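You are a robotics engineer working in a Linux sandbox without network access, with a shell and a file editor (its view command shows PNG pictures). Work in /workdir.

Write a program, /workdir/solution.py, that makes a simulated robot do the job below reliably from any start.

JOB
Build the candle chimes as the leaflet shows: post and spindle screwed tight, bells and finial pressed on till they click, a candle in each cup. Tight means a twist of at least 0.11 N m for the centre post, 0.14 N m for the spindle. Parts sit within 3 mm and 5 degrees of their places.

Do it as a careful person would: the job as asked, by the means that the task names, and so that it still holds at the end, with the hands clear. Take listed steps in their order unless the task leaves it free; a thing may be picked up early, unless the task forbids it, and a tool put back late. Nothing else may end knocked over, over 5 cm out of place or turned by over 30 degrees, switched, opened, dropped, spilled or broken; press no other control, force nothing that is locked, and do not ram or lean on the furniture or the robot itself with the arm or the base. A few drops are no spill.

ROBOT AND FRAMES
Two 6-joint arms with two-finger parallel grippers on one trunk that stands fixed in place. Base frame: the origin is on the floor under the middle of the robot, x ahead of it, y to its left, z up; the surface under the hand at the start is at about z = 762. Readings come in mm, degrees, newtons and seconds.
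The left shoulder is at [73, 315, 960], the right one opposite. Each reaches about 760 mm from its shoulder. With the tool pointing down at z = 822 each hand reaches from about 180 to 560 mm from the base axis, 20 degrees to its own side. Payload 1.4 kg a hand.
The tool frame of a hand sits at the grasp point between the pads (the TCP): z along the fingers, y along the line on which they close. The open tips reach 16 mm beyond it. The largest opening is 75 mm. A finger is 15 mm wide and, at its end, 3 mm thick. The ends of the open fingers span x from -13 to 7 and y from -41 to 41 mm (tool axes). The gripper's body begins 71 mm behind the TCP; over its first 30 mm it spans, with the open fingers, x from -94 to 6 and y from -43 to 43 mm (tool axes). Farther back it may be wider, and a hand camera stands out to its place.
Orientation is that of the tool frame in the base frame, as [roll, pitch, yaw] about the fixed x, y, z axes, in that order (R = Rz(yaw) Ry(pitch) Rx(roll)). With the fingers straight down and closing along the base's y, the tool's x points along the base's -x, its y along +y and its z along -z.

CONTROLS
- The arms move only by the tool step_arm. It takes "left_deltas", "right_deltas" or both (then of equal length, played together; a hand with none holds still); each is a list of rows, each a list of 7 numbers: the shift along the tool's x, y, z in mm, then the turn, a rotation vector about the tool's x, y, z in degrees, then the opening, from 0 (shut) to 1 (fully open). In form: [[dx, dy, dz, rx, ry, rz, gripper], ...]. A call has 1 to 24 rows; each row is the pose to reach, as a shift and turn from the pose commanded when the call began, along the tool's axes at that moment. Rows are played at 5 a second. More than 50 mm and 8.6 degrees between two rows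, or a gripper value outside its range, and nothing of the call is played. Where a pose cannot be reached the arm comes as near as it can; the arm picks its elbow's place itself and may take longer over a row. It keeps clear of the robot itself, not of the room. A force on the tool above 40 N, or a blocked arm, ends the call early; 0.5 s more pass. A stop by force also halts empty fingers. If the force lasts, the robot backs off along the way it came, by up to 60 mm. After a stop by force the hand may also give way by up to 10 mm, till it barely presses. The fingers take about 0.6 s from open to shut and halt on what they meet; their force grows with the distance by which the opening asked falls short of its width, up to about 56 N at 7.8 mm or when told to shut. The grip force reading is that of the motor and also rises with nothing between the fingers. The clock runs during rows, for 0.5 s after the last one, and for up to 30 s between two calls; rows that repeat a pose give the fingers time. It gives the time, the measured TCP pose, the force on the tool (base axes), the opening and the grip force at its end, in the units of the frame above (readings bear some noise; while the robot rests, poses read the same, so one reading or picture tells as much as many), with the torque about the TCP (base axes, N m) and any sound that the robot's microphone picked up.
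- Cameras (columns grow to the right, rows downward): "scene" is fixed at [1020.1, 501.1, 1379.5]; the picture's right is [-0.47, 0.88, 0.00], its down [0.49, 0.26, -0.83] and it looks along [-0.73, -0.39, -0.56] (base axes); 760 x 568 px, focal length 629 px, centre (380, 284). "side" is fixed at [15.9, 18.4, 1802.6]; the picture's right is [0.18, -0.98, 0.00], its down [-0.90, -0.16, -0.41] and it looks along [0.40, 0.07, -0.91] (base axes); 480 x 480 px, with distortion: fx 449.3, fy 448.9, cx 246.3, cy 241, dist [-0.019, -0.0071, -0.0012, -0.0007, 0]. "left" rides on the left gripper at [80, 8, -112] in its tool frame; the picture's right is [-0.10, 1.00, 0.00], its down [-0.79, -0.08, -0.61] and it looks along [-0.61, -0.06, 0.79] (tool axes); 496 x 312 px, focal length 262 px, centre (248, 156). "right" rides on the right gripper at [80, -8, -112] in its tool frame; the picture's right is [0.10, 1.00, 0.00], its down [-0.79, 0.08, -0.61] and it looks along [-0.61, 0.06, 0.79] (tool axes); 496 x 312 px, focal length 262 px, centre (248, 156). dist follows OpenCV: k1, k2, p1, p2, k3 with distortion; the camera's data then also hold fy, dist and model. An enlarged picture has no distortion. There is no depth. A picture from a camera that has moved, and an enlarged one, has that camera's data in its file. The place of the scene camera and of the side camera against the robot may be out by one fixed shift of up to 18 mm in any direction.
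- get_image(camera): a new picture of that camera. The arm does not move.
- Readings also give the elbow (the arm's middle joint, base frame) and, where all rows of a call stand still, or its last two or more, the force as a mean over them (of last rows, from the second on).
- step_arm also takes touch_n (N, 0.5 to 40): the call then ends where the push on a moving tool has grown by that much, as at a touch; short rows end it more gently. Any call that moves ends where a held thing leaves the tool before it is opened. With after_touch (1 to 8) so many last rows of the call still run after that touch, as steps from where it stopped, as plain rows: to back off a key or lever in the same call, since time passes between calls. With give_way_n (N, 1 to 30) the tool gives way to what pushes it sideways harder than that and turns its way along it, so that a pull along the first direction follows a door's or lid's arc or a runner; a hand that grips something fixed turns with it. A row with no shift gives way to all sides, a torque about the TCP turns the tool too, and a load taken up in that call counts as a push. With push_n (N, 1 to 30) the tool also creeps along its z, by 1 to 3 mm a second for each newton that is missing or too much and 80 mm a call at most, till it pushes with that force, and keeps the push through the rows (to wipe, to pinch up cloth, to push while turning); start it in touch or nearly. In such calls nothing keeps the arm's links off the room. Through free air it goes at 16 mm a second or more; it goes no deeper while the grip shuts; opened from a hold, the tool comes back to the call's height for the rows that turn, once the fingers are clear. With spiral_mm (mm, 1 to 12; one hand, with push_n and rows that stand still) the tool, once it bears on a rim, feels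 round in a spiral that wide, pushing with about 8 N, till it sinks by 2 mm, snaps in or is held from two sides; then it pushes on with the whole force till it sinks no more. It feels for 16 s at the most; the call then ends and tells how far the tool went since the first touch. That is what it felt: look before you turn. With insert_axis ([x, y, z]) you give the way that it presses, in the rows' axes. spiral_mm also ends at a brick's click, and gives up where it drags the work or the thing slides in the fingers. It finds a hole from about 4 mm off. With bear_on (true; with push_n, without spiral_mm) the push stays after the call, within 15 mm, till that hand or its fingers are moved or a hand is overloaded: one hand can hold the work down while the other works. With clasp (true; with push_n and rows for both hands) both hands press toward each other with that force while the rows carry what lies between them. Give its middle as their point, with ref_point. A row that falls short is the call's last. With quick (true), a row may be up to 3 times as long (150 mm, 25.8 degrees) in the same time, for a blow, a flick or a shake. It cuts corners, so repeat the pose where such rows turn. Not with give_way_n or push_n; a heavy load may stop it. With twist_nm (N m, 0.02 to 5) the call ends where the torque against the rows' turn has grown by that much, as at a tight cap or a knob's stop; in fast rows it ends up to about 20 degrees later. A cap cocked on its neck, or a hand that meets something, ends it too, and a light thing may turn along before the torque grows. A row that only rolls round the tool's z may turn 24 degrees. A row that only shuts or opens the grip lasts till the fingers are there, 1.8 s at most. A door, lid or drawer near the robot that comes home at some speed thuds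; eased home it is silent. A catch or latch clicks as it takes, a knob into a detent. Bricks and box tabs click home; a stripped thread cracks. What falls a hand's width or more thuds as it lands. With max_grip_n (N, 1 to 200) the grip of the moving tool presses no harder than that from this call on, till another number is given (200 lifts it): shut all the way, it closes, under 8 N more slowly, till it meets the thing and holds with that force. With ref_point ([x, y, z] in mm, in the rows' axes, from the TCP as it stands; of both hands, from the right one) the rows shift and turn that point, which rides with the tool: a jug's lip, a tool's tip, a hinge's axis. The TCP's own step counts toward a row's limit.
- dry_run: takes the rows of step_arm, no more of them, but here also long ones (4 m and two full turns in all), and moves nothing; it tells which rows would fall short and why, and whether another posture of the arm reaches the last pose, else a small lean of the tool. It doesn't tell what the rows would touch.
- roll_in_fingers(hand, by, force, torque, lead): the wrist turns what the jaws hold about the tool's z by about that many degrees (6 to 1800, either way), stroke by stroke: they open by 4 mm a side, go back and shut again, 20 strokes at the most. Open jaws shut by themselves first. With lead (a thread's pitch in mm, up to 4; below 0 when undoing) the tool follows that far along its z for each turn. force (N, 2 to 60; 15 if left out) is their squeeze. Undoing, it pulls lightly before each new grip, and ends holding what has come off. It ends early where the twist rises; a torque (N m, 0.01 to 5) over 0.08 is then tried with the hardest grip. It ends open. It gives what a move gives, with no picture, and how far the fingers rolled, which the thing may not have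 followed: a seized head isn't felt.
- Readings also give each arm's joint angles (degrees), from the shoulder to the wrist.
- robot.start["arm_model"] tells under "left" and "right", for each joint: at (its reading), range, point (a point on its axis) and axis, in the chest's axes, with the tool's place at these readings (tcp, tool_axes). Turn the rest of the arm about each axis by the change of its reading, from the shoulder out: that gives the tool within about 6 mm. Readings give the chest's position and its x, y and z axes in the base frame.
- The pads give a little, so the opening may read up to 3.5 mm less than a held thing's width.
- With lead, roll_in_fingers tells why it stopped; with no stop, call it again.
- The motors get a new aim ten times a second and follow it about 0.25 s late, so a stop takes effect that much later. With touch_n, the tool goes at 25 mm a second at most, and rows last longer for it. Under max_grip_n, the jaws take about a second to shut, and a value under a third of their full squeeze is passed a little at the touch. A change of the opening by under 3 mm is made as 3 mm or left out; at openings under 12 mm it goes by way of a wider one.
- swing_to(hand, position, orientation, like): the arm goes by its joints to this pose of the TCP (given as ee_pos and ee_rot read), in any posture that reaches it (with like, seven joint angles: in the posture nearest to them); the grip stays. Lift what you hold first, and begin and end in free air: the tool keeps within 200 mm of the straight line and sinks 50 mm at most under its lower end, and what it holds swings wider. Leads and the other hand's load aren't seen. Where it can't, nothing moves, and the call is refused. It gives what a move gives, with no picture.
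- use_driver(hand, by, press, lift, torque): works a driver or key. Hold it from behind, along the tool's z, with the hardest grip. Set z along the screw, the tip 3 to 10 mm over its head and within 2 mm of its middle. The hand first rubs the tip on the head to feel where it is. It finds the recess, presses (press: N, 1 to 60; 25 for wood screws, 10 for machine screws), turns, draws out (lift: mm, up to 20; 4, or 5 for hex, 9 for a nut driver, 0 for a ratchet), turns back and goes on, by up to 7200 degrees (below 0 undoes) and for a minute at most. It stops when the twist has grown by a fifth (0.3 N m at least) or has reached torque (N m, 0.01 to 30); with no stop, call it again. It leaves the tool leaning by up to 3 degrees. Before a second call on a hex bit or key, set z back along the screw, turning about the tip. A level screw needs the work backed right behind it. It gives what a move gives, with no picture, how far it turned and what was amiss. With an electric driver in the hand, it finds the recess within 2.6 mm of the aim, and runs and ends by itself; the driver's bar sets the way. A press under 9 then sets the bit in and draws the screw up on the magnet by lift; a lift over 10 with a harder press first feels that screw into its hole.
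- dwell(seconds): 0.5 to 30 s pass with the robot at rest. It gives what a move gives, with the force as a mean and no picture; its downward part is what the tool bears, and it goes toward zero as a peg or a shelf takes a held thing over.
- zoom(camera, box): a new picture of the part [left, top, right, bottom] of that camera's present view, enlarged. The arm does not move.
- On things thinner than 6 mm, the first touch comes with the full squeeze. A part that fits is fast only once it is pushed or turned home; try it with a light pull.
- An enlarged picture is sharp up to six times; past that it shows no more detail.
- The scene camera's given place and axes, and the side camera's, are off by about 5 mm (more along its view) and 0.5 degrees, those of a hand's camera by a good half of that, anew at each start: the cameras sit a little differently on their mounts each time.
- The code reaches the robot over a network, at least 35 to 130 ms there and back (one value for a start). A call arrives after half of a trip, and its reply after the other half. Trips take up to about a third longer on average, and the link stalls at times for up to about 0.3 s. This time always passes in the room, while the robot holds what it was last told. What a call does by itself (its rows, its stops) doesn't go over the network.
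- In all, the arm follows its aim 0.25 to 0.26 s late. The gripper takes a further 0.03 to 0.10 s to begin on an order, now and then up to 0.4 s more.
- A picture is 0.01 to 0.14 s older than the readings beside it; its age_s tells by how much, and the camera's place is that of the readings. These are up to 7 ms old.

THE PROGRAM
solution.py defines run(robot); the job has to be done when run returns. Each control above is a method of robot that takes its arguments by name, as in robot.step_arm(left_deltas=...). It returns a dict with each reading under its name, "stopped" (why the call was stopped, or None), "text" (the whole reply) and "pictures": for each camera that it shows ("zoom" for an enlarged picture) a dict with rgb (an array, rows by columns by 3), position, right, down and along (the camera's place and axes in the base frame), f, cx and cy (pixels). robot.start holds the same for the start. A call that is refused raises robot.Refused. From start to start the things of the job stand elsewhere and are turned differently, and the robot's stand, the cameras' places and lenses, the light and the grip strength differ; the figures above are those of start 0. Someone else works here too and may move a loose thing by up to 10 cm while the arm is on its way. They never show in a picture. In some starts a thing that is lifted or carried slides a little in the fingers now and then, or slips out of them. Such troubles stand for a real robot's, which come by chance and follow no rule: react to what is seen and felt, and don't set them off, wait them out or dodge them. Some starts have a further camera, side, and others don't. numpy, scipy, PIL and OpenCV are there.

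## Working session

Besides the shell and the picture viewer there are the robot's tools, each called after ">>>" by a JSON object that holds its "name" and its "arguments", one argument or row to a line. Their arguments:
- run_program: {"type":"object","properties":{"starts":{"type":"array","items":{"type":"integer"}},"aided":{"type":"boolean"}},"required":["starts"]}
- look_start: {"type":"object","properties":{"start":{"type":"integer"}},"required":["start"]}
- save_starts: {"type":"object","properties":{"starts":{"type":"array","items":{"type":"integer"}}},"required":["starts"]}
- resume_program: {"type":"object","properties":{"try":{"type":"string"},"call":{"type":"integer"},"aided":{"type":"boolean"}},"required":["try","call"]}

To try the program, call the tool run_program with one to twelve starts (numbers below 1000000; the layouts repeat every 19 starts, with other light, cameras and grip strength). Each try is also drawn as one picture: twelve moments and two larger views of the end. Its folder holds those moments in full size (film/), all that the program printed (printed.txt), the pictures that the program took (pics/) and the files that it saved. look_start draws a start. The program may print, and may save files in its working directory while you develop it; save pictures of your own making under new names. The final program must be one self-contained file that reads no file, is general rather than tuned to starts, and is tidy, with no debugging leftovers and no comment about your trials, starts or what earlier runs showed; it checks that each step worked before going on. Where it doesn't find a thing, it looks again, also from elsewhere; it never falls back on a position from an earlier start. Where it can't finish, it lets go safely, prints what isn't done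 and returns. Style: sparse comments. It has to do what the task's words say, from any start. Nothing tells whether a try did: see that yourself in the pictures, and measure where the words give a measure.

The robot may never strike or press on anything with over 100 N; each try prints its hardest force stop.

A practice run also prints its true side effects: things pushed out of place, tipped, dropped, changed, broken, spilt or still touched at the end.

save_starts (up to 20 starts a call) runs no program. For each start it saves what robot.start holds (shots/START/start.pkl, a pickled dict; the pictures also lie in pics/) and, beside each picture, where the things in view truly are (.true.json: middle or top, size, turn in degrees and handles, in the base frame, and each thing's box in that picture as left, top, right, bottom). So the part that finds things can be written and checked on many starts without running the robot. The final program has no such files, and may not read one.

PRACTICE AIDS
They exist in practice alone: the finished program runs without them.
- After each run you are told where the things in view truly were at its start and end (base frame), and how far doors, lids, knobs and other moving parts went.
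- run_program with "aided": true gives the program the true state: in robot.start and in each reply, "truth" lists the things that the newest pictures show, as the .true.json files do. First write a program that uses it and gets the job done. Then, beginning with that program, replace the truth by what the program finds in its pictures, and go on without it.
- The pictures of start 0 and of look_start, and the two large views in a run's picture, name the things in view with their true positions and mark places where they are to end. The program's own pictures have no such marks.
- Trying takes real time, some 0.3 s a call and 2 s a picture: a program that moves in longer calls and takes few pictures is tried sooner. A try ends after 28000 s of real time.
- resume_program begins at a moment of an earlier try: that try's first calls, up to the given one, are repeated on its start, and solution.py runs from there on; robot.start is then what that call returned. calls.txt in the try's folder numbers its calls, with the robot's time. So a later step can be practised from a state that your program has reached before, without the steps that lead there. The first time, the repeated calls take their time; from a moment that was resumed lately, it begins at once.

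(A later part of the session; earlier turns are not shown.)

```bash
cd /workdir; cat src/geom.py src/shape.py src/parts.py src/belief.py
```

```text
import collections
import contextlib
import copy
import itertools
import re

import numpy as np
import cv2
from scipy.ndimage import maximum_filter1d
from scipy.spatial import ConvexHull
from scipy.spatial.transform import Rotation

TABLE = 762.0
UP = np.array([0.0, 0.0, 1.0])


def unit(v):
    v = np.asarray(v, float)
    return v / max(np.linalg.norm(v), 1e-12)


def rot(vector):
    return cv2.Rodrigues(np.asarray(vector, float).reshape(3))[0]


def rotvec(R):
    return Rotation.from_matrix(R).as_rotvec()


def yaw_rot(degrees):
    return rot(UP * np.radians(degrees))


def skew(v):
    return np.array([[0, -v[2], v[1]], [v[2], 0, -v[0]], [-v[1], v[0], 0]])


def angle_about(axis, a, b):
    return np.arctan2(np.cross(a, b) @ axis, a @ b - (a @ axis) * (b @ axis))


def pose(p=(0, 0, 0), R=None):
    T = np.eye(4)
    T[:3, 3] = p
    if R is not None:
        T[:3, :3] = R
    return T


def inv(T):
    return pose(-T[:3, :3].T @ T[:3, 3], T[:3, :3].T)


def apply(T, points):
    return np.asarray(points, float) @ T[:3, :3].T + T[:3, 3]


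def shifted(T, v):
    return pose(T[:3, 3] + v, T[:3, :3])


def wrap(a, period=360.0):
    return (a + period / 2) % period - period / 2


def heading(v):
    return float(np.degrees(np.arctan2(v[1], v[0])))


def level(degrees):
    return np.array([np.cos(np.radians(degrees)), np.sin(np.radians(degrees)), 0.0])


def tool_rot(yaw, pitch=0.0):
    """Fingers down with the camera behind them, leaned by pitch toward the heading yaw."""
    return yaw_rot(yaw) @ rot([0, -np.radians(pitch), 0]) @ np.diag([-1.0, 1.0, -1.0])


def gap(A, B):
    """The distance (mm) and the angle (degrees) between two poses."""
    return np.linalg.norm(A[:3, 3] - B[:3, 3]), np.degrees(np.linalg.norm(rotvec(A[:3, :3].T @ B[:3, :3])))


def blend(A, B, t):
    return pose(A[:3, 3] + t * (B[:3, 3] - A[:3, 3]), rot(t * rotvec(B[:3, :3] @ A[:3, :3].T)) @ A[:3, :3])


def turned_about(T, point, vector):
    R = rot(vector)
    return pose(point - R @ point, R) @ T


def tilt(T):
    return float(np.degrees(np.arccos(np.clip(T[2, 2], -1, 1))))


def spun(T, yaws):
    return [T @ pose(R=yaw_rot(yaw)) for yaw in yaws]
BRASS, WAX, STEEL, DARK, WOOD, PAPER = range(6)


class Shape:
    """A rigid union of turned and flat-sided solids, with the edges that they show."""

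    def __init__(self, grain=5.0):
        self.grain = grain
        self.cloud = np.zeros((0, 3))
        self.cones = np.zeros((0, 7))
        self.rings = np.zeros((0, 11))
        self.lines = np.zeros((0, 14))
        self.hulls = []
        self.corners = np.zeros((0, 3))

    def turned(self, profile, stuff, at=(0.0, 0.0), drawn=True):
        """The profile (r, z) runs from the bottom outward and up; where it runs down it is a bore."""
        p = np.array(profile, float)
        d = np.diff(p, axis=0)
        normal = np.c_[d[:, 1], -d[:, 0]] / np.linalg.norm(d, axis=1)[:, None]
        for a, b in zip(p[:-1], p[1:]):
            if b[1] > a[1]:
                self.cones = np.vstack([self.cones, [*at, a[1], b[1], a[0], b[0], stuff + (0 if drawn else 0.25)]])
        for i in range(1, len(p) - 1 if drawn else 0):
            sharp = normal[i - 1] @ normal[i] < 0.86
            sunk = 7.0 if d[i - 1, 1] < 0 else 0.0
            self.rings = np.vstack([self.rings, [*at, p[i, 1], p[i, 0], *normal[i - 1], *normal[i], sharp, sunk, stuff]])
        for a, b in zip(p[:-1], p[1:]):
            for r, z in np.linspace(a, b, int(np.linalg.norm(b - a) / self.grain) + 2):
                around = np.linspace(0, 360, int(2 * np.pi * r / self.grain) + 3, endpoint=False)
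                self.scatter([level(t) * r + [*at, z] for t in around])
        ring = np.array([level(a) for a in range(0, 360, 30)])
        self.corners = np.vstack([self.corners] + [ring * r + [*at, z] for r, z in p])
        return self

    def convex(self, points, stuff, drawn=True):
        hull = ConvexHull(points)
        eq, pts = hull.equations, hull.points
        bounds = np.vstack([np.c_[np.eye(3), -pts.max(0)], np.c_[-np.eye(3), pts.min(0)]])
        self.hulls.append((np.unique(np.round(np.vstack([eq, bounds]), 4), axis=0), stuff))
        self.corners = np.vstack([self.corners, pts[hull.vertices]])
        for triangle in pts[hull.simplices]:
            n = int(np.ptp(triangle, axis=0).max() / self.grain * 1.3) + 1
            self.scatter(np.array([(i, j, n - i - j) for i in range(n + 1) for j in range(n + 1 - i)]) @ triangle / n)
        for i, others in enumerate(hull.neighbors if drawn else []):
            for j in others:
                bend = eq[i, :3] @ eq[j, :3]
                if j > i and bend < 0.9995:
                    a, b = np.intersect1d(hull.simplices[i], hull.simplices[j])
                    self.lines = np.vstack([self.lines, [*pts[a], *pts[b], *eq[i, :3], *eq[j, :3], bend < 0.6, stuff]])
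        return self

    def scatter(self, points):
        cloud = np.vstack([self.cloud, points])
        self.cloud = cloud[np.unique(np.round(cloud / self.grain * 1.2), axis=0, return_index=True)[1]]

    def distance(self, points):
        """A lower bound of the distance from the flat-sided solids to the nearest point."""
        low, high = self.corners.min(0), self.corners.max(0)
        points = points[np.all((points > low - 45) & (points < high + 45), axis=1)]
        if not len(points):
            return 45.0
        return min(45.0, *((points @ planes[:, :3].T + planes[:, 3]).max(1).min() for planes, _ in self.hulls))

    def box(self, low, high, stuff, drawn=True):
        return self.convex(list(itertools.product(*zip(low, high))), stuff, drawn)

    def edges(self, eye, step):
        """Rows of point, direction, outward normal (zero on a crease), depth to skip and stuff."""
        out = [np.zeros((0, 11))]
        if len(self.rings):
            count = np.clip(np.round(self.rings[:, 3] * 2 * np.pi / step), 6, 240).astype(int)
            g, t = spread(self.rings, count)
            radial = np.c_[np.cos(2 * np.pi * t), np.sin(2 * np.pi * t), 0 * t]
            p = g[:, :3] + radial * g[:, 3:4]
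            n1, n2 = (radial * g[:, k:k + 1] + UP * g[:, k + 1:k + 2] for k in (4, 6))
            out.append(seen_edges(eye, p, np.cross(UP, radial), n1, n2, g[:, 8], g[:, 9], g[:, 10]))
        if len(self.lines):
            length = np.linalg.norm(self.lines[:, 3:6] - self.lines[:, :3], axis=1)
            g, t = spread(self.lines, np.clip(np.round(length / step), 0, 60).astype(int))
            d = g[:, 3:6] - g[:, :3]
            out.append(seen_edges(eye, g[:, :3] + d * t[:, None], d, g[:, 6:9], g[:, 9:12], g[:, 12], 0 * t, g[:, 13]))
        c = self.cones[self.cones[:, 6] % 1 == 0]
        if len(c):
            slope = (c[:, 5] - c[:, 4]) / (c[:, 3] - c[:, 2])
            away = eye[:2] - c[:, :2]
            cos = (c[:, 4] + slope * (eye[2] - c[:, 2])) / np.maximum(np.hypot(*away.T), 1e-6)
            count = np.round(np.hypot(c[:, 3] - c[:, 2], c[:, 5] - c[:, 4]) / step).clip(1, 60).astype(int)
            for side in (1, -1):
                angle = np.arctan2(away[:, 1], away[:, 0]) + side * np.arccos(cos.clip(-1, 1))
                g, t = spread(np.c_[c, slope, angle], count * (np.abs(cos) < 1))
                radial = np.c_[np.cos(g[:, 8]), np.sin(g[:, 8]), 0 * t]
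                d = radial * (g[:, 5:6] - g[:, 4:5]) + UP * (g[:, 3:4] - g[:, 2:3])
                p = g[:, :3] + radial * g[:, 4:5] + d * t[:, None]
                out.append(np.c_[p, d, radial - UP * g[:, 7:8], 0 * t, g[:, 6]])
        return np.vstack(out)

    def hits(self, a, b, shrink=0.15):
        """Which kinds of stuff (as bits) each segment from a to b passes through."""
        bits = np.zeros(len(a), int)
        d = b - a
        middle = (self.corners.min(0) + self.corners.max(0)) / 2
        reach = np.linalg.norm(self.corners - middle, axis=1).max() + abs(shrink)
        t = (((middle - a) * d).sum(1) / (d * d).sum(1)).clip(0, 1)
        near = np.flatnonzero(np.linalg.norm(a + d * t[:, None] - middle, axis=1) < reach)
        if not len(near):
            return bits
        a, d = a[near], d[near]
        if len(self.cones):
            c = self.cones.T[:, None, :]
            x, y, z, dx, dy = a[:, :1] - c[0], a[:, 1:2] - c[1], a[:, 2:], d[:, :1], d[:, 1:2]
            dz = np.where(np.abs(d[:, 2:]) < 1e-6, 1e-6, d[:, 2:])
            t0, t1 = (c[2] + 0.02 - z) / dz, (c[3] - 0.02 - z) / dz
            t0, t1 = np.maximum(np.minimum(t0, t1), 0), np.minimum(np.maximum(t0, t1), 1)
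            slope = (c[5] - c[4]) / (c[3] - c[2])
            r, dr = c[4] - shrink + slope * (z - c[2]), slope * dz
            qa, qb, qc = dx * dx + dy * dy - dr * dr, x * dx + y * dy - r * dr, x * x + y * y - r * r
            inside = np.zeros(t0.shape, bool)
            for t in (t0, t1, np.clip(-qb / np.where(np.abs(qa) < 1e-9, 1e-9, qa), t0, t1)):
                inside |= (qa * t + 2 * qb) * t + qc < 0
            bits[near] |= np.bitwise_or.reduce((inside & (t1 > t0)) << c[6].astype(int), axis=1)
        for planes, stuff in self.hulls:
            gap, rate = a @ planes[:, :3].T + planes[:, 3] + shrink, d @ planes[:, :3].T
            t = -gap / np.where(np.abs(rate) < 1e-9, 1e-9, rate)
            enter = np.where(rate <= -1e-9, t, 0).max(1).clip(0, None)
            leave = np.where(rate > -1e-9, t, 1).min(1).clip(None, 1)
            bits[near] |= (leave > enter) << stuff
        return bits


def spread(rows, count):
    index = np.repeat(np.arange(len(rows)), count)
    return rows[index], (np.arange(len(index)) - (np.cumsum(count) - count)[index] + 0.5) / count[index]


def seen_edges(eye, p, d, n1, n2, sharp, sunk, stuff):
    f1, f2 = ((n * (eye - p)).sum(1) > 0 for n in (n1, n2))
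    rim = f1 != f2
    return np.c_[p, d, (n1 + n2) * rim[:, None], sunk, stuff][rim | (f1 & f2 & (sharp > 0))]
CUP_RADIUS, PEG_RADIUS, STRIKER_RADIUS = 55.4, 58.2, 35.0
PAD = np.array([-1.5, 0.0, 7.5])
STAND = np.array([[-80.0, -440.0, 780.0], [146.0, 440.0, 858.0]])


def octagon(corner, z):
    return [level(22.5 + 45 * k) * corner + UP * z for k in range(8)]


def make_shapes():
    """Each part stands on z = 0 with its axis along z."""
    base = Shape(7).turned([(0, 1.5), (78, 1.5), (78, 7.3), (74, 9.3), (18, 9.3), (12, 21.6), (2.9, 21.6), (2.9, 32.2),
                            (2, 33.2), (0, 33.2)], BRASS).turned([(66, 0), (66, 1.5)], DARK, drawn=False)
    for k in range(4):
        base.turned([(12, 9.3), (10.4, 9.3), (10.4, 27.5), (8.6, 27.5), (6.8, 25.3), (6.8, 9.3)], BRASS,
                    level(45 + 90 * k)[:2] * CUP_RADIUS)
    post = Shape().turned([(0, 0), (12, 0), (12, 3), (8, 14), (5.8, 14), (5.8, 68.4)], BRASS)
    post.convex(octagon(6.2, 67.4) + octagon(10.6, 71.4) + octagon(10.6, 95) + octagon(6.4, 101.2), BRASS)
    post.turned([(6, 101.2), (8, 115.2), (2.9, 115.2), (2.9, 136), (2, 137), (0, 137)], BRASS)
    arm = Shape(4).turned([(0, 0), (9, 0), (9, 11.8), (3.4, 11.8), (3.4, 0)], BRASS)
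    for s in (1, -1):
        arm.box((s * 8.4, -6.6, 0), (s * 66, 6.6, 3.7), BRASS)
        arm.turned([(6, 3.7), (4.3, 3.7), (4.3, 16), (2.3, 16), (2.3, 24.4), (1.3, 26.4), (0, 26.4)], BRASS,
                   (s * PEG_RADIUS, 0))
    wheel = Shape().turned([(0, 50), (8, 50), (8, 78.2), (2.5, 78.2), (2.5, 87), (1.3, 89), (0, 89)], BRASS)
    vane = np.array([(x, s * y, z) for x, y in ((7, 1.5), (54.5, 16.2), (62.2, 15.2), (64.2, 11.2))
                     for s in (1, -1) for z in (-0.5, 0.5)]) @ rot([np.radians(25), 0, 0]).T
    for k in range(9):
        wheel.convex(vane @ yaw_rot(40 * k).T + UP * 52, BRASS)
    for k in range(3):
        wheel.turned([(0, 0), (2, 0), (3.6, 3), (3.6, 5.5), (1, 9), (1, 51)], BRASS, level(120 * k)[:2] * STRIKER_RADIUS)
    spindle = Shape(4).convex(octagon(11.3, 0) + octagon(11.3, 16), BRASS).turned([(9.9, 16), (2.5, 21)], BRASS)
    spindle.turned([(2, 21), (2, 75.8), (0.3, 80)], STEEL)
    finial = Shape(4).turned([(0, 0), (8, 0), (8, 12.2), (9.5, 18.2), (8.6, 24), (6.3, 30), (3.5, 36), (0.3, 41.8)], BRASS)
    bell = Shape().turned([(0, 0), (17, 0), (16.2, 4), (13.6, 9), (11.2, 13), (7, 15.8), (7, 27), (4, 30), (0, 30)], STEEL)
    candle = Shape().turned([(0, 0), (5.6, 0), (6.1, 20), (6.1, 89.5), (4.5, 96.5), (1.5, 100), (0, 100)], WAX)
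    candle.scatter([UP * 107])
    rack = Shape(9).box((-95, -23.5, 0), (95, 23.5, 26), WOOD)
    leaflet = Shape(20).convex([(x, y, z) for x in (-210, 210) for y, z in ((-96, 0), (-93, 0), (54, 265), (57, 264))], PAPER)
    leaflet.convex([(x, y, z) for x in (-200, 200) for y, z in ((-90, 0), (96, 0), (10, 175))], PAPER, drawn=False)
    return dict(base=base, post=post, arm=arm, wheel=wheel, spindle=spindle, finial=finial, bell=bell, candle=candle,
                rack=rack, leaflet=leaflet)


def make_finger(side):
    """Sections along z: front x, back x, inner y, outer y at the front and at the back."""
    sections = [[(front, side * inner, z), (front, side * t1, z), (back, side * inner, z), (back, side * t2, z)]
                for z, front, back, inner, t1, t2 in ((14.3, 5.9, -6.7, 0, 2.5, 2.6), (-13.4, 6.9, -29.4, 0, 6.6, 9),
                                                      (-37, 7, -57, 0, 16.5, 17), (-47, 7, -101, 0, 20.7, 21),
                                                      (-64, 7, -101, 0, 26, 22))]
    finger = Shape(9)
    for k in range(4):
        finger.convex(sections[k] + sections[k + 1], DARK, drawn=k < 2)
    finger.lines = finger.lines[~np.isclose(finger.lines[:, 2], finger.lines[:, 5]) | (finger.lines[:, 2] > 0)]
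    finger.lines[:, 12] = 0
    return finger


def make_palm(camera_y):
    palm = Shape(16).box((-94, -52, -90), (7, 52, -65), DARK, False).box((-78, -34, -200), (-12, 34, -90), DARK, False)
    return palm.box((-12, -8, -134), (80, 8, -116), DARK, False).box(
        (72, camera_y - 16, -142), (104, camera_y + 16, -104), DARK, False)


def make_link(a, b, across, width):
    along = unit(b - a)
    ends = (a - along * width, b + along * width)
    return Shape(22).convex([p + (across * s + np.cross(along, across) * t) * width
                             for p in ends for s in (1, -1) for t in (1, -1)], DARK, False)
class Node:
    """A pose relative to its parent. Its six errors are a shift (mm) and a turn (rad) in the parent's axes."""

    def __init__(self, T, parent=None, shape=None, name=""):
        self.T, self.parent, self.shape, self.name, self.slot = T.copy(), parent, shape, name, None

    def world(self):
        return self.T if self.parent is None else self.parent.world() @ self.T

    def chain(self):
        return [self] + ([] if self.parent is None else self.parent.chain())

    def middle(self):
        return apply(self.world(), (self.shape.corners.min(0) + self.shape.corners.max(0)) / 2)

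    def nudge(self, x):
        self.T = pose(self.T[:3, 3] + x[:3], rot(x[3:]) @ self.T[:3, :3])

    def twists(self):
        """How each error moves the node: velocity at the origin and turn, in base axes."""
        R = np.eye(3) if self.parent is None else self.parent.world()[:3, :3]
        return np.block([[R, skew(self.world()[:3, 3]) @ R], [0 * R, R]])


def doubt(shift, turn):
    return np.diag(np.r_[np.ones(3) * shift, np.radians(np.ones(3) * turn)] ** 2)


def at_frame(T):
    """Turns a twist in base axes into the shift and turn of the frame T, in its own axes."""
    R = T[:3, :3].T
    return np.block([[R, -R @ skew(T[:3, 3])], [0 * R, R]])


class Belief:
    """One Gaussian over the poses of the cameras, the arms and the parts."""

    def __init__(self):
        self.nodes, self.P = [], np.zeros((0, 0))

    def add(self, node, cov):
        node.slot = slice(len(self.P), len(self.P) + 6)
        self.nodes.append(node)
        self.P = np.pad(self.P, (0, 6))
        self.P[node.slot, node.slot] = cov
        return node

    def save(self):
        return self.P.copy(), [dict(vars(n)) for n in self.nodes]

    def restore(self, saved):
        self.P = saved[0].copy()
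        for node, state in zip(self.nodes, saved[1]):
            vars(node).update(state)

    def relative(self, a, b=None):
        """How all errors move a against b."""
        M = np.zeros((6, len(self.P)))
        for end, sign in ((a, 1), (b, -1)):
            for node in end.chain() if end else []:
                if node.slot is not None:
                    M[:, node.slot] += sign * node.twists()
        return M

    def spread(self, a, b, T):
        M = at_frame(T) @ self.relative(a, b)
        return M @ self.P @ M.T

    def shift(self, x):
        for node in self.nodes:
            if x[node.slot].any():
                node.nudge(x[node.slot])

    def measure(self, M, error, sigma):
        K = self.P @ M.T @ np.linalg.inv(M @ self.P @ M.T + np.diag(np.square(sigma)))
        self.shift(K @ error)
        self.P = self.P - K @ M @ self.P
        self.P = (self.P + self.P.T) / 2

    def loosen(self, node, cov, T=None):
        """Add doubt, given at the frame T (the node's own if left out)."""
        A = np.linalg.inv(at_frame(node.world() if T is None else T) @ node.twists())
        self.P[node.slot, node.slot] += A @ cov @ A.T

    def fade(self, node, keep, cov):
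        self.P[node.slot] *= keep
        self.P[:, node.slot] *= keep
        self.P[node.slot, node.slot] += (1 - keep ** 2) * cov

    def put(self, node, T, cov, parent=None):
        node.T, node.parent = T.copy(), parent
        self.fade(node, 0.0, cov)

    def hand_over(self, node, parent):
        M, T = self.relative(node, parent), node.world()
        node.T, node.parent = T if parent is None else inv(parent.world()) @ T, parent
        F = np.eye(len(self.P))
        F[node.slot] = np.linalg.solve(node.twists(), M)
        self.P = F @ self.P @ F.T

    def tie(self, node, other, T, sigma):
        """Take it as measured that the node is at T in the other's frame, in those of T's axes that have a sigma."""
        sigma = np.array(sigma, float) * np.r_[1, 1, 1, np.radians([1, 1, 1])]
        aim = T if other is None else other.world() @ T
        off = inv(aim) @ node.world()
        rows = np.isfinite(sigma)
        error = -np.r_[off[:3, 3], rotvec(off[:3, :3])]
        frame = pose(node.world()[:3, 3], aim[:3, :3])
        self.measure((at_frame(frame) @ self.relative(node, other))[rows], error[rows], sigma[rows])
```

```bash
cd /workdir; cat src/sight.py src/arm.py
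```

```text
def tints(rgb):
    """How much each pixel looks like brass, like wax, and dark."""
    r, g, b = np.moveaxis(rgb.astype(np.float32), -1, 0)
    top = np.maximum(np.maximum(r, g), b)
    return np.stack([(np.minimum(r, g) - b) / (top + 25), (r - 1.25 * g + 0.25 * b) / (top + 25) * 0.6,
                     -np.log(top + 20) * 0.35], -1)


class View:
    """A picture, tied to the node of its camera (axes: right, down, along)."""

    def __init__(self, picture, camera):
        self.camera, self.rgb = camera, np.asarray(picture["rgb"])
        self.f, self.centre = float(picture["f"]), np.array([picture["cx"], picture["cy"]]) - 0.5
        self.size = np.array(self.rgb.shape[1::-1])
        soft = cv2.GaussianBlur(self.rgb.astype(np.float32), (0, 0), 0.7)
        self.colour = np.sqrt(soft + 8) * 8
        self.tint = tints(soft)

    def pixels(self, points):
        p = apply(inv(self.camera.world()), points)
        return p[..., :2] / np.maximum(p[..., 2:], 1.0) * self.f + self.centre, p[..., 2]

    def ray(self, uv):
        d = (np.asarray(uv, float) - self.centre) / self.f
        return np.concatenate([d, np.ones_like(d[..., :1])], -1) @ self.camera.world()[:3, :3].T

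    def eye(self):
        return self.camera.world()[:3, 3]

    def at_height(self, uv, z):
        d = self.ray(uv)
        return self.eye() + d * (z - self.eye()[2]) / np.minimum(d[..., 2:], -1e-6)

    def inside(self, uv, margin=0):
        return np.all((uv >= margin) & (uv <= self.size - 1 - margin), axis=-1)


def blocked(bodies, a, b, shrink=0.15):
    bits = np.zeros(len(a), int)
    for body in bodies:
        T = inv(body.world())
        bits |= body.shape.hits(apply(T, a), apply(T, b), shrink)
    return bits


class Trace:
    """The visible edge points of one body in one view, and the picture's edges across them."""

    def __init__(self, view, body, bodies, spacing=5.0, most=420):
        self.view, self.body = view, body
        T, eye = body.world(), view.eye()
        self.scale = view.f / max(np.linalg.norm(apply(T, body.shape.corners.mean(0)) - eye), 40.0)
        rows = body.shape.edges(apply(inv(T), eye), max(spacing / self.scale, 0.8))
        uv, depth = view.pixels(apply(T, rows[:, :3]))
        rows = rows[view.inside(uv, 3) & (depth > 30)]
        rows = rows[np.linspace(0, len(rows) - 1, min(len(rows), 3 * most)).astype(int)]
        p = apply(T, rows[:, :3])
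        back = (eye - p) / np.linalg.norm(eye - p, axis=1)[:, None]
        across = np.cross(back, rows[:, 3:6] @ T[:3, :3].T)
        steep = np.linalg.norm(across, axis=1)
        across /= np.maximum(steep, 1e-9)[:, None]
        outward = ((rows[:, 6:9] @ T[:3, :3].T) * across).sum(1)
        across *= np.where(outward < 0, -1, 1)[:, None]
        keep = steep > 0.15 * np.linalg.norm(rows[:, 3:6], axis=1)
        keep &= blocked(bodies, p + back * (0.8 + rows[:, 9:10]), eye - back * 24) == 0
        keep = np.flatnonzero(keep)
        keep = keep[np.linspace(0, len(keep) - 1, min(len(keep), most)).astype(int)]
        rows, p, back, across = rows[keep], p[keep], back[keep], across[keep]
        self.local, self.stuff = rows[:, :3], rows[:, 10].astype(int)
        beside = p + across * max(0.7, 3.0 / self.scale)
        behind = blocked(bodies, beside - back * 400, beside + back * 25)
        self.outer = np.any(rows[:, 6:9] != 0, axis=1) & ((behind >> self.stuff) & 1 == 0)
        self.uv = view.pixels(p)[0]
        along = view.pixels(p + np.cross(across, back) * 0.2)[0] - self.uv
        normal = along[:, ::-1] * [1, -1] / np.maximum(np.linalg.norm(along, axis=1), 1e-9)[:, None]
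        flip = (normal * (view.pixels(p + across * 0.2)[0] - self.uv)).sum(1) < 0
        self.normal = np.where(flip[:, None], -normal, normal)

    def scan(self, reach):
        """The strength of an edge of the expected kind at each offset along each normal."""
        steps = np.arange(-reach - 5, reach + 6, dtype=np.float32)
        side = self.normal[:, ::-1] * [1, -1]
        colour = tint = 0
        for s in (-1.3, 0.0, 1.3):
            at = ((self.uv + s * side)[:, None] + steps[None, :, None] * self.normal[:, None]).astype(np.float32)
            colour = colour + cv2.remap(self.view.colour, at, None, cv2.INTER_LINEAR, None, cv2.BORDER_REPLICATE) / 3
            tint = tint + cv2.remap(self.view.tint, at, None, cv2.INTER_LINEAR, None, cv2.BORDER_REPLICATE) / 3
        jump = np.linalg.norm(colour[:, 6:-4] - colour[:, 4:-6], axis=2)
        channel = np.select([self.stuff == WAX, self.stuff == DARK], [1, 2], 0)
        tint = np.take_along_axis(tint, channel[:, None, None], 2)[..., 0]
        drop = (tint[:, 1:-9] + tint[:, 3:-7] - tint[:, 7:-3] - tint[:, 9:-1]) / 2
        tinted = self.outer & (self.stuff != STEEL) & (self.stuff != PAPER)
        kind = np.where(tinted[:, None], 0.15 + 0.85 * np.clip(drop / 0.13, -0.15, 1), 0.6)
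        return jump, kind * jump / (jump + 7.0)

    def match(self, reach, count=4):
        jump, strength = self.scan(reach)
        left, mid, right = jump[:, :-2], jump[:, 1:-1], jump[:, 2:]
        peak = np.where((mid >= left) & (mid > right) & (mid > 2.2), strength[:, 1:-1], 0)
        steps = np.arange(1 - reach, reach)
        order = np.argsort(-peak * (1 - 0.5 * np.abs(steps) / reach), axis=1)[:, :count]
        fine = 0.5 * (left - right) / np.minimum(left - 2 * mid + right, -1e-6)
        self.found = steps[order] + np.take_along_axis(fine, order, 1).clip(-0.5, 0.5)
        self.strength = np.take_along_axis(peak, order, 1)

    def offsets(self):
        uv = self.view.pixels(apply(self.body.world(), self.local))[0]
        return self.found - ((uv - self.uv) * self.normal).sum(1)[:, None]

    def pull(self, sigma):
        gap = self.offsets()
        w = self.strength * np.exp(-0.5 * (gap / sigma) ** 2)
        sharp = w * self.strength
        return (sharp * gap).sum(1) / (sharp.sum(1) + 1e-9), w.sum(1) / (w.sum(1) + 0.12) * self.strength.max(1)

    def rates(self):
        """How the offsets change with a twist of the body."""
        p = apply(self.body.world(), self.local)
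        C = self.view.camera.world()
        c = apply(inv(C), p)
        g = np.c_[self.normal, -(self.normal * c[:, :2]).sum(1) / c[:, 2]] * (self.view.f / c[:, 2:])
        rate = g @ C[:3, :3].T
        return np.c_[rate, np.cross(p, rate)]

    def agreement(self):
        """For each point, how well the picture bears it out (0 to 1)."""
        tolerance = max(1.1, 0.35 * self.scale)
        best = np.where(self.outer & (self.stuff != STEEL) & (self.stuff != PAPER), 0.55, 0.25)
        return (np.exp(-0.5 * (self.offsets() / tolerance) ** 2) * np.minimum(self.strength / best[:, None], 1)).max(1)

    def support(self):
        w = np.where(self.outer, 1.0, 0.35)
        return float(self.agreement() @ w / w.sum())

    def evidence(self, sigma_mm):
        """Normal equations for the body's twist, allowing for blurred edges and a model that is slightly off."""
        sigma = max(1.0, sigma_mm * self.scale)
        offset, w = self.pull(sigma)
        w = w * min(1.0, 60 / len(w)) / (0.5 * sigma + 0.4) ** 2
        J = np.c_[self.rates(), self.outer]
        H, g = J.T @ (J * w[:, None]), J.T @ (w * offset)
        size = np.ptp(self.local, axis=0).max() + 5
        A = np.linalg.inv(at_frame(pose(apply(self.body.world(), self.local.mean(0)))))
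        slack = np.zeros((7, 7))
        slack[:6, :6], slack[6, 6] = A @ doubt(0.15, 18 / size) @ A.T, 0.3 + (0.15 * self.scale) ** 2
        K = np.linalg.inv(np.eye(7) + H @ slack)
        return (K @ H)[:6, :6], (K @ g)[:6]


def slide(belief, trace, cov):
    """Search for the shift in the picture that lays the edges best, and take it as a rough measurement."""
    view, body = trace.view, trace.body
    reach = int(np.clip(3.2 * np.sqrt(np.linalg.eigvalsh(cov)[1]), 6, 150))
    stride = max(1, reach // 24)
    grid = np.arange(-(reach // stride), reach // stride + 1) * stride
    shifts = np.stack(np.meshgrid(grid, grid), -1).reshape(-1, 2)
    span = int(reach * 1.42) + 1
    strength = maximum_filter1d(trace.scan(span)[1], 2 * max(stride, int(0.5 * trace.scale)) + 1, axis=1)
    w = np.where(trace.outer, 1.0, 0.35)
    score = strength[np.arange(len(w))[None], np.round(shifts @ trace.normal.T).astype(int) + span] @ w / w.sum()
    score -= 0.008 * ((shifts @ np.linalg.inv(cov + np.eye(2) * 4)) * shifts).sum(1)
    belief.measure(pixel_rates(belief, view, body, trace.local.mean(0)), shifts[score.argmax()],
                   np.full(2, stride + 0.8 * trace.scale))


def pixel_rates(belief, view, body, local):
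    p, C = apply(body.world(), local), view.camera.world()
    x, y, z = apply(inv(C), p)
    rate = np.array([[1, 0, -x / z], [0, 1, -y / z]]) * view.f / z @ C[:3, :3].T
    return np.c_[rate, np.cross(p, rate)] @ belief.relative(body, view.camera)


def register(belief, view, body, bodies):
    """Fit a body to a picture and update the belief. Gives the last trace, or None if too little is in view."""
    trace = Trace(view, body, bodies, most=220)
    if len(trace.uv) < 14:
        return None
    M = pixel_rates(belief, view, body, trace.local.mean(0))
    cov = M @ belief.P @ M.T
    if np.trace(cov) > (1.2 * trace.scale) ** 2:
        slide(belief, trace, cov)
    J = trace.rates() @ belief.relative(body, view.camera)
    reach = np.sqrt(np.percentile(((J @ belief.P) * J).sum(1), 90)) / trace.scale
    x = np.zeros(len(belief.P))
    for sigma in [s for s in (6.0, 3.5, 2.0, 1.2) if s < 1.5 * reach] + [0.7, 0.4, 0.25]:
        trace = Trace(view, body, bodies)
        if len(trace.uv) < 10:
            return None
        trace.match(int(np.clip(2.8 * sigma * trace.scale, 5, 70)))
        M = belief.relative(body, view.camera)
        PM = belief.P @ M.T
        for _ in range(3):
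            H, g = trace.evidence(sigma)
            gain = PM @ np.linalg.inv(np.eye(6) + H @ M @ PM)
            step = gain @ (g + H @ M @ x) - x
            belief.shift(step)
            x += step
    belief.P = belief.P - gain @ H @ PM.T
    belief.P = (belief.P + belief.P.T) / 2
    trace.surprise = float(np.sqrt(max(0.0, M @ x @ np.linalg.solve(M @ PM + np.eye(6) * 1e-12, M @ x))))
    return trace
class Linkage:
    """Six joints: a yaw, three parallel pitches, and a wrist yaw whose axis meets that of the roll."""

    def __init__(self, model):
        real = [0, 1, 3, 4, 5, 6]
        self.at, self.limits = np.radians(np.array(model["at"])[real]), np.radians(np.array(model["range"])[real])
        self.origin = np.array(model["point"][0], float)
        self.points = np.array(model["point"])[real] - self.origin
        self.axes = np.array([unit(a) for a in np.array(model["axis"])[real]])
        self.home = pose(np.array(model["tcp"]) - self.origin,
                         Rotation.from_matrix(np.array(model["tool_axes"]).T).as_matrix())
        self.wrist = self.points[5] + self.axes[5] * ((self.points[4] - self.points[5]) @ self.axes[5])

    def frames(self, q):
        """How each link has moved from its place in the model."""
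        T, out = np.eye(4), []
        for point, axis, turn in zip(self.points, self.axes, q - self.at):
            R = rot(axis * turn)
            T = T @ pose(point - R @ point, R)
            out.append(T)
        return out

    def hinges(self, frames):
        return (np.array([F[:3, :3] @ a for F, a in zip(frames, self.axes)]),
                np.array([apply(F, p) for F, p in zip(frames, self.points)]))

    def forward(self, q):
        return self.frames(q)[-1] @ self.home

    def inverse(self, T):
        q = self.closed_form(T)
        return None if q is None else self.closed_form(shifted(T, T[:3, 3] - self.forward(q)[:3, 3]))

    def closed_form(self, T):
        p, a = self.points, self.axes
        D = T @ inv(self.home)
        yaw = angle_about(a[0], p[1], apply(D, self.wrist))
        D = pose(R=rot(-a[0] * yaw)) @ D
        roll_axis = D[:3, :3] @ a[5]
        wrist_axis = unit(np.cross(a[1], roll_axis)) * np.sign(np.cross(a[1], a[5]) @ a[4])
        pitch = angle_about(a[1], a[4], wrist_axis)
        aim = apply(D, self.wrist) + rot(a[1] * pitch) @ (p[3] - self.wrist) - p[1]
        upper, fore = p[2] - p[1], p[3] - p[2]
        cos = (aim @ aim - upper @ upper - fore @ fore) / (2 * np.linalg.norm(upper) * np.linalg.norm(fore))
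        if abs(cos) > 1:
            return None
        bent = angle_about(a[1], upper, fore)
        elbow = np.sign(bent) * np.arccos(cos) - bent
        shoulder = angle_about(a[1], upper + rot(a[1] * elbow) @ fore, aim)
        swing = angle_about(wrist_axis, rot(a[1] * pitch) @ a[5], roll_axis)
        rest = (rot(a[1] * pitch) @ rot(a[4] * swing)).T @ D[:3, :3]
        turns = np.array([yaw, shoulder, elbow, pitch - shoulder - elbow, swing, angle_about(a[5], a[4], rest @ a[4])])
        return wrap(self.at + turns, 2 * np.pi)

    def slack(self, q):
        """Degrees left to the nearest joint limit, or to a stretched elbow or wrist."""
        limits = np.degrees(self.limits)
        low = np.maximum(limits[:, 0], [-150, -80, 14, -90, 22, -120])
        high = np.minimum(limits[:, 1], [150, 120, 168, 90, 158, 120])
        return float(np.minimum(np.degrees(q) - low, high - np.degrees(q)).min())


class Joints(Node):
    """The tool's pose by the joint readings; its six errors are those of the joints."""

    def __init__(self, linkage, parent):
        super().__init__(np.eye(4), parent)
        self.linkage, self.offsets, self.q = linkage, np.zeros(6), linkage.at
        self.nudge(np.zeros(6))

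    def nudge(self, x):
        self.offsets = self.offsets + x
        self.links = self.linkage.frames(self.q + self.offsets)
        self.T = self.links[-1] @ self.linkage.home

    def twists(self):
        axes, points = self.linkage.hinges([self.parent.world() @ F for F in self.links])
        return np.vstack([np.cross(points, axes).T, axes.T])


def picture_pose(picture):
    axes = np.c_[picture["right"], picture["down"], picture["along"]]
    return pose(picture["position"], Rotation.from_matrix(axes).as_matrix())


class Arm:
    STROKE = 75.0
    PLAY = doubt(1.3, 0.45)
    STIFFNESS = np.array([80, 80, 80, 10, 10, 10]) * 1000.0
    MOST_LAG = np.radians(9.5)
    FRICTION = np.radians([0.1, 0.3, 0.35, 0.45, 0.2, 0.15])

    def __init__(self, side, start, belief):
        self.name, self.belief, self.grip = side, belief, 1.0
        self.held = self.held_at = None
        self.sign = 1 if side == "left" else -1
        self.linkage = Linkage(start["arm_model"][side])
        self.mount = pose(self.linkage.origin + start["chest position"])
        self.shoulder = belief.add(Node(self.mount), doubt(2.5, 0.7))
        self.joints = belief.add(Joints(self.linkage, self.shoulder), np.diag(np.radians([2, 2, 2.5, 3, 3, 3]) ** 2))
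        self.hand = belief.add(Node(np.eye(4), self.joints, make_palm(8 * self.sign), side + " hand"), self.PLAY)
        self.fingers = [Node(np.eye(4), self.hand, make_finger(s), "finger") for s in (1, -1)]
        self.jaw_points = np.vstack([f.shape.cloud + [0, s * self.STROKE / 2, 0] for f, s in zip(self.fingers, (1, -1))])
        p, a = self.linkage.points, self.linkage.axes
        motor = p[4] + unit(p[4] - self.linkage.wrist) * 25
        self.links = {k: Node(np.eye(4), self.shoulder, make_link(start, end, a[1], width), "link")
                      for k, start, end, width in ((1, p[1], p[2], 42), (2, p[2], p[3], 46), (3, self.linkage.wrist, motor, 38))}
        self.read(start)
        self.aimed, self.lead = self.q, np.zeros(6)
        belief.fade(self.hand, 0.0, self.PLAY)
        self.camera = belief.add(Node(inv(self.reading) @ picture_pose(start["pictures"][side]), self.hand, name=side),
                                 doubt(2.7, 0.35))

    def read(self, reply):
        name = self.name
        self.reading = pose(reply[name + "_ee_pos"], Rotation.from_euler("xyz", reply[name + "_ee_rot"], degrees=True).as_matrix())
        self.opening, self.force = reply[name + "_opening"], np.array(reply[name + "_contact_force"], float)
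        self.torque, self.squeeze = np.array(reply[name + "_wrist_torque"], float), reply[name + "_gripper_force"]
        q = self.linkage.inverse(inv(self.mount) @ self.reading)
        if q is None:
            q = np.radians(np.delete(reply[name + "_joint angles"], 2))
        travel = np.degrees(np.abs(q - self.joints.q))
        self.joints.q = q
        self.joints.nudge(np.zeros(6))
        if travel.max() > 0.15:
            keep = float(np.exp(-0.02 - travel.sum() / 150))
            self.hand.T = blend(np.eye(4), self.hand.T, keep)
            self.belief.fade(self.hand, keep, self.PLAY)
            self.belief.P[self.joints.slot, self.joints.slot] += np.diag(np.radians(0.25) ** 2 * travel / 60)
        for finger, s in zip(self.fingers, (1, -1)):
            finger.T = pose([0, s * self.opening / 2, 0])
        for k, link in self.links.items():
            link.T = self.joints.links[k]

    @property
    def q(self):
        return self.joints.q

    def bodies(self):
        return [self.hand, *self.fingers, *self.links.values()]

    def tool(self, q=None):
        """Where the tool truly is, or would be at the readings q."""
        if q is None:
            return self.hand.world()
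        return self.shoulder.T @ self.linkage.forward(q + self.joints.offsets) @ self.hand.T

    def solve(self, T, slack=0.0):
        q = self.linkage.inverse(inv(self.shoulder.T) @ T @ inv(self.hand.T))
        if q is None or self.linkage.slack(q - self.joints.offsets) < slack:
            return None
        return q - self.joints.offsets

    def frames(self, q):
        return [self.shoulder.T @ F for F in self.linkage.frames(q + self.joints.offsets)]

    def bend(self, q, point):
        """How far the soft joints must be aimed past q for each newton that they push straight down at this point."""
        axes, points = self.linkage.hinges(self.frames(q))
        return np.cross(axes, points - point)[:, 2] / self.STIFFNESS

    def most_push(self, q, point):
        return float(self.MOST_LAG / np.abs(self.bend(q, point)).max())

    def stand_room(self, q):
        """The robot keeps its fingers, counted as wide open, a good way off its stand."""
        p = apply(self.mount @ self.linkage.forward(q), self.jaw_points)
        return np.linalg.norm(p - np.clip(p, *STAND), axis=1).min() - 13

    def clearance(self, q, opening, cloud, load=None, floor=0.0):
        """The least distance from the arm, and from a load (a shape and its pose in the hand), to the cloud or table."""
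        frames = self.frames(q)
        T = frames[-1] @ self.linkage.home @ self.hand.T
        solids = [(finger.shape, T @ pose([0, s * opening / 2, 0])) for finger, s in zip(self.fingers, (1, -1))]
        solids += [(self.hand.shape, T), (self.links[3].shape, frames[3]), (self.links[2].shape, frames[2])]
        if load:
            solids.append((load[0], T @ load[1]))
        rooms = [min(shape.distance(apply(inv(F), cloud)), apply(F, shape.corners)[:, 2].min() - TABLE - floor)
                 for shape, F in solids]
        return min(self.stand_room(q), *rooms)
```

```bash
cd /workdir; cat src/cell.py
```

```text
class Trouble(Exception):
    pass


class Slipped(Trouble):
    pass


class Cell:
    """The robot, what is believed about the table, and moving and looking among it."""

    def __init__(self, robot):
        self.robot, self.belief, self.shapes = robot, Belief(), make_shapes()
        self.random = np.random.default_rng(0)
        self.arms = [Arm(side, robot.start, self.belief) for side in ("left", "right")]
        self.cameras = {arm.name: arm.camera for arm in self.arms}
        self.frames = {}
        for name, picture in robot.start["pictures"].items():
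            if name not in self.cameras:
                self.cameras[name] = self.belief.add(Node(picture_pose(picture), name=name), doubt(10, 0.6))
            self.frames[name] = View(picture, self.cameras[name])
        self.fixed = [name for name in self.cameras if name not in ("left", "right")]
        self.stand = Node(np.eye(4), None, Shape(20).box(*STAND, DARK, False)
                          .box((-40, -40, 858), (40, 40, 1500), DARK, False), "stand")
        self.things, self.sounds, self.floor = [], [], 0.0

    def other(self, arm):
        return self.arms[1 - self.arms.index(arm)]

    def bodies(self):
        return self.things + [self.stand] + [body for arm in self.arms for body in arm.bodies()]

    def cloud(self, arm, without=(), alone=False):
        bodies = self.things + [self.stand] + ([] if alone else self.other(arm).bodies())
        return np.vstack([apply(b.world(), b.shape.cloud) for b in bodies if b is not arm.held and b not in without])

    def call(self, name, **arguments):
        try:
            reply = getattr(self.robot, name)(**{k: v for k, v in arguments.items() if v is not None})
        except self.robot.Refused as refusal:
            raise Trouble(f"{name} was refused: {refusal}")
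        if "heard" in reply:
            self.sounds.append(str(reply["heard"]))
        if "left_ee_pos" in reply:
            for arm in self.arms:
                arm.read(reply)
        return reply

    def rows(self, arm, aims):
        here = inv(arm.linkage.forward(arm.aimed))
        steps = [here @ arm.linkage.forward(q) for q in aims]
        return [[*map(float, T[:3, 3]), *map(float, np.degrees(rotvec(T[:3, :3]))), arm.grip] for T in steps]

    def command(self, arm, aims, **options):
        """Aim the motors at these joint angles, a row each. Gives why the arm stopped short, or None."""
        path = [arm.aimed]
        for q in aims:
            count = int(max(np.divide(gap(arm.linkage.forward(path[-1]), arm.linkage.forward(q)), (46, 8.2))) * 1.01) + 1
            path += list(np.linspace(path[-1], q, count + 1)[1:])
        path = path[1:]
        while path:
            rows = list(itertools.takewhile(lambda row: np.linalg.norm(row[3:6]) < 170, self.rows(arm, path[:24])))
            reply = self.call("step_arm", **{arm.name + "_deltas": rows}, **options)
            arm.aimed, path = path[len(rows) - 1], path[len(rows):]
            stop = reply["stopped"] or ("out of reach" if "out of reach" in reply["text"] else None)
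            if stop:
                if "now the measured one" not in stop:
                    self.anchor(arm, reply)
                arm.aimed, arm.lead = arm.q, np.zeros(6)
            if arm.held and (abs(arm.opening - arm.held_at) > 2.5 or "left the tool" in (stop or "")):
                raise Slipped(f"the {arm.held.name} has slipped")
            if stop:
                return stop
        return None

    def anchor(self, arm, reply):
        """Make the commanded pose the measured one."""
        position, orientation, like = ([float(v) for v in reply[arm.name + key]] for key in ("_ee_pos", "_ee_rot", "_joint angles"))
        with contextlib.suppress(Trouble):
            self.call("swing_to", hand=arm.name, position=position, orientation=orientation, like=like)

    def allowed(self, arm, q):
        """Whether the robot would take this posture, which it doesn't too near its own body."""
        rows = self.rows(arm, np.linspace(arm.aimed, q, 7)[1:])
        short = re.search(r"fall short: ([^(]*)", self.call("dry_run", **{arm.name + "_deltas": rows})["text"])
        return not short or str(len(rows)) not in short.group(1)

    def play(self, arm, path, rest=1, push=None, **options):
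        """Go through these joint readings, aiming past them by what friction holds back and by a push (newtons, point)."""
        far = np.clip(np.abs(np.degrees(path[-1] - arm.q)) / 3, 0, 1)
        lead = (1 - far) * arm.lead + far * arm.FRICTION * np.sign(path[-1] - ([arm.q] + path)[-min(len(path), 5) - 1])
        old = arm.aimed - arm.q
        leads = [lead + (push[0] * arm.bend(q, push[1]) if push else 0) for q in path]
        aims = [q + old + (leads[k] - old) * min(1, (k + 1) / min(len(path), 3)) for k, q in enumerate(path)]
        stop = self.command(arm, aims + aims[-1:] * rest, **options)
        if not stop and not push:
            arm.lead = np.clip((lead + arm.aimed - arm.q) / 2, -0.016, 0.016)
        return stop

    def straight(self, arm, A, B, step=30.0, turn=7.0, slack=0.0):
        """Joint readings along a straight line of the tool, or None if it leaves the arm's reach."""
        distance, angle = gap(A, B)
        count = int(max(distance / step, angle / turn)) + 1
        path = [arm.solve(blend(A, B, (k + 1) / count), slack) for k in range(count)]
        return None if any(q is None for q in path) else path

    def line(self, arm, T, step=30.0, turn=7.0, **options):
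        path = self.straight(arm, arm.tool(), T, step, turn, slack=-4.0)
        if path is None:
            raise Trouble("out of reach")
        return self.play(arm, path, **options)

    def settle(self, arm, T, within=0.8, tries=4):
        for _ in range(tries):
            distance, angle = gap(arm.tool(), T)
            if distance < within and angle < 0.7 * within:
                break
            if self.line(arm, T, step=8, touch_n=18 if distance > 6 else None):
                break

    def jaws(self, arm, width, rest=1, **options):
        arm.grip = float(np.clip(width / Arm.STROKE, 0, 1))
        self.command(arm, [arm.aimed] * rest, **options)

    def load(self, arm):
        if arm.held is None:
            return None
        low, high = arm.held.shape.corners.min(0), arm.held.shape.corners.max(0)
        return Shape(99).box(low, high, DARK, False), arm.held.T

    def between(self, arm, a, b, step):
        """Readings from a to b, so close that no part of the hand goes much farther than step between them."""
        distance = np.abs(b - a) @ [420, 420, 380, 240, 170, 110]
        count = int(0.75 * distance / step) + 1
        return [a + (b - a) * (k + 1) / count for k in range(count)]

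    def route(self, arm, goal, margin):
        """Corners of a way in joint space that keeps the margin, or what its ends allow of it."""
        cloud, load, start = self.cloud(arm), self.load(arm), arm.q
        ends = [(arm.tool(q), arm.clearance(q, arm.opening, cloud, load, self.floor)) for q in (start, goal)]

        def free(q):
            T = arm.tool(q)
            need = min(margin, *(room - 1.5 + 0.12 * max(0.0, sum(gap(T, end)) - 15) for end, room in ends))
            return arm.clearance(q, arm.opening, cloud, load, self.floor) >= need

        def clear(a, b):
            path = self.between(arm, a, b, 14)
            return all(free(path[k]) for k in self.random.permutation(len(path)))

        if clear(start, goal):
            return [start, goal]
        trees = [[(start, None)], [(goal, None)]]
        spread = np.radians([18, 18, 22, 30, 12, 25])
        for attempt in range(700):
            grown, far = trees[attempt % 2], trees[1 - attempt % 2]
            seed = grown[self.random.integers(len(grown))][0]
            if attempt < 12 or self.random.random() < 0.3:
                q = arm.solve(shifted(arm.tool(seed), self.random.normal([-10, 0, 55], [25, 25, 30])), 4)
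            else:
                q = seed + (far[0][0] - seed) * self.random.random() * 0.6 + self.random.normal(0, spread) * self.random.random()
            if q is None or arm.linkage.slack(q) < 4 or not free(q):
                continue
            near = min(grown, key=lambda n: np.abs(n[0] - q).sum())
            if not clear(near[0], q):
                continue
            grown.append((q, near))
            for link in sorted(far, key=lambda n: np.abs(n[0] - q).sum())[:2]:
                if clear(q, link[0]):
                    corners = (ancestors(grown[-1])[::-1] + ancestors(link))[::1 if grown is trees[0] else -1]
                    k = 0
                    while k < len(corners) - 2:
                        if clear(corners[k], corners[k + 2]):
                            del corners[k + 1]
                        else:
                            k += 1
                    return corners
        return None

    def travel(self, arm, T, margin=24.0):
        goal = arm.solve(T, -4)
        if goal is None:
            raise Trouble("out of reach")
        corners = self.route(arm, goal, margin) or self.route(arm, goal, margin / 2)
        if corners is None:
            raise Trouble("no free way")
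        path = []
        for a, b in zip(corners[:-1], corners[1:]):
            fine = self.between(arm, a, b, 3)
            poses, last = [arm.linkage.forward(q) for q in fine], arm.linkage.forward(a)
            for k, q in enumerate(fine):
                ease = min(1.0, 0.45 + min(k, len(fine) - k) / 35)
                if k == len(fine) - 1 or max(np.divide(gap(last, poses[k + 1]), (42, 7.8))) > ease:
                    path.append(q)
                    last = poses[k]
        if self.play(arm, path):
            raise Trouble("the arm was stopped on its way")

    def rise(self, arm, height):
        """Go straight up by this much, or as far of it as the arm reaches."""
        for part in (1, 0.75, 0.5, 0.25):
            path = self.straight(arm, arm.tool(), shifted(arm.tool(), UP * height * part), 10, slack=-4.0)
            if path:
                return self.play(arm, path)
        return "out of reach"

    def over(self, arm, T, height):
        """The pose raised by this height, and leaning away from the shoulder if the arm needs that to reach it."""
        above = shifted(T, UP * height)
        axis = unit(np.cross(T[:3, 3] - arm.mount[:3, 3], UP))
        leaning = [turned_about(above, above[:3, 3], axis * np.radians(lean)) for lean in range(0, 30, 4)]
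        return next((P for P in leaning if arm.solve(P, 3) is not None), above)

    def back_off(self, arm):
        """Go up till the hand is clear of everything."""
        for _ in range(4):
            if arm.clearance(arm.q, arm.opening, self.cloud(arm), self.load(arm)) > 28:
                break
            self.line(arm, self.over(arm, arm.tool(), 28), step=10)

    def park(self, arm):
        T = pose([250, 470 * arm.sign, 985], tool_rot(40 * arm.sign, 10))
        if gap(arm.tool(), T)[0] > 60:
            self.travel(arm, T)

    def shoot(self, camera, bodies=None, margin=8.0):
        """A picture, enlarged to these bodies with a margin in mm; None if they are out of view."""
        frame = self.frames[camera]
        if bodies is None:
            return View(self.call("get_image", camera=camera)["pictures"][camera], frame.camera)
        uv, depth = frame.pixels(np.vstack([apply(b.world(), b.shape.corners) for b in bodies]))
        if depth.min() < 20 or frame.inside(uv).mean() < 0.2:
            return None
        M = pixel_rates(self.belief, frame, bodies[0], bodies[0].shape.corners.mean(0))
        pad = margin * frame.f / depth.mean() + 2.5 * np.sqrt(np.diag(M @ self.belief.P @ M.T))
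        low, high = np.maximum(uv.min(0) - pad, 0), np.minimum(uv.max(0) + pad, frame.size)
        half = frame.size * np.clip(((high - low) / frame.size).max(), 1 / 6, 1) / 2
        middle = np.clip((low + high) / 2, half, frame.size - half)
        box = [*map(float, middle - half), *map(float, middle + half)]
        return View(self.call("zoom", camera=camera, box=box)["pictures"]["zoom"], frame.camera)

    def seen_share(self, camera, body):
        """The share of the body's surface that nothing else hides from the camera."""
        frame = self.frames[camera]
        points = apply(body.world(), body.shape.cloud[::len(body.shape.cloud) // 60 + 1])
        uv, depth = frame.pixels(points)
        back = (frame.eye() - points) / np.linalg.norm(frame.eye() - points, axis=1)[:, None]
        hidden = blocked([b for b in self.bodies() if b is not body], points + back, frame.eye() - back * 24)
        return float(np.mean(frame.inside(uv, 4) & (depth > 30) & (hidden == 0)))

    def match(self, view, body, least=0.45):
        """Fit a body to a picture, and keep the result only if the picture bears it out. Gives its support."""
        saved = self.belief.save()
        trace = register(self.belief, view, body, self.bodies())
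        if trace is None or trace.support() < least or trace.surprise > 6.5:
            self.belief.restore(saved)
            return None if trace is None else 0.0
        return trace.support()

    def follow(self, view, body):
        """Match a body, allowing that it may have slid in the fingers or on the table."""
        before, hand = self.belief.save(), next((arm for arm in self.arms if arm.held is body), None)
        firm = self.match(view, body, 0.33 if hand else 0.45)
        if firm is None or firm > 0.72:
            return firm
        after = self.belief.save()
        self.belief.restore(before)
        if hand:
            self.belief.loosen(body, doubt([4, 0.2, 4], [1, 8, 2]), hand.tool() @ pose(PAD))
        else:
            root = body.chain()[-1]
            self.belief.loosen(root, doubt([7, 7, 0], [0, 0, 6]), pose(root.middle()))
        slid = self.match(view, body, max(0.5, firm + 0.1))
        if not slid:
            self.belief.restore(after)
        return slid or firm

    def look(self, camera, bodies, also=()):
        """Measure the bodies, and others that happen to be in the picture. Gives the support of each."""
        view = self.shoot(camera, bodies)
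        if view is None:
            return [None] * len(bodies)
        for arm in self.arms:
            if arm.name == camera:
                for finger in arm.fingers:
                    self.match(view, finger, 0.6)
        support = {body: self.follow(view, body) for body in sorted(bodies, key=lambda b: -len(b.shape.cloud))}
        for body in also if any(support.values()) else []:
            if body not in bodies and body.name not in ("leaflet", "rack"):
                self.match(view, body, 0.55)
        return [support[body] for body in bodies]

    def second_look(self, bodies):
        """Measure the bodies with the fixed camera that sees them best."""
        shares = {camera: min(self.seen_share(camera, body) for body in bodies) for camera in self.fixed}
        camera = max(shares, key=shares.get)
        return self.look(camera, bodies) if shares[camera] > 0.2 else [None] * len(bodies)

    def watch(self, arm, bodies, also=()):
        """The better support of each body from two cameras; None for one that neither has in view."""
        pairs = zip(self.look(arm.name, bodies, also), self.second_look(bodies))
        return [max((s for s in pair if s is not None), default=None) for pair in pairs]


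def ancestors(node):
    return [node[0]] + (ancestors(node[1]) if node[1] else [])
```

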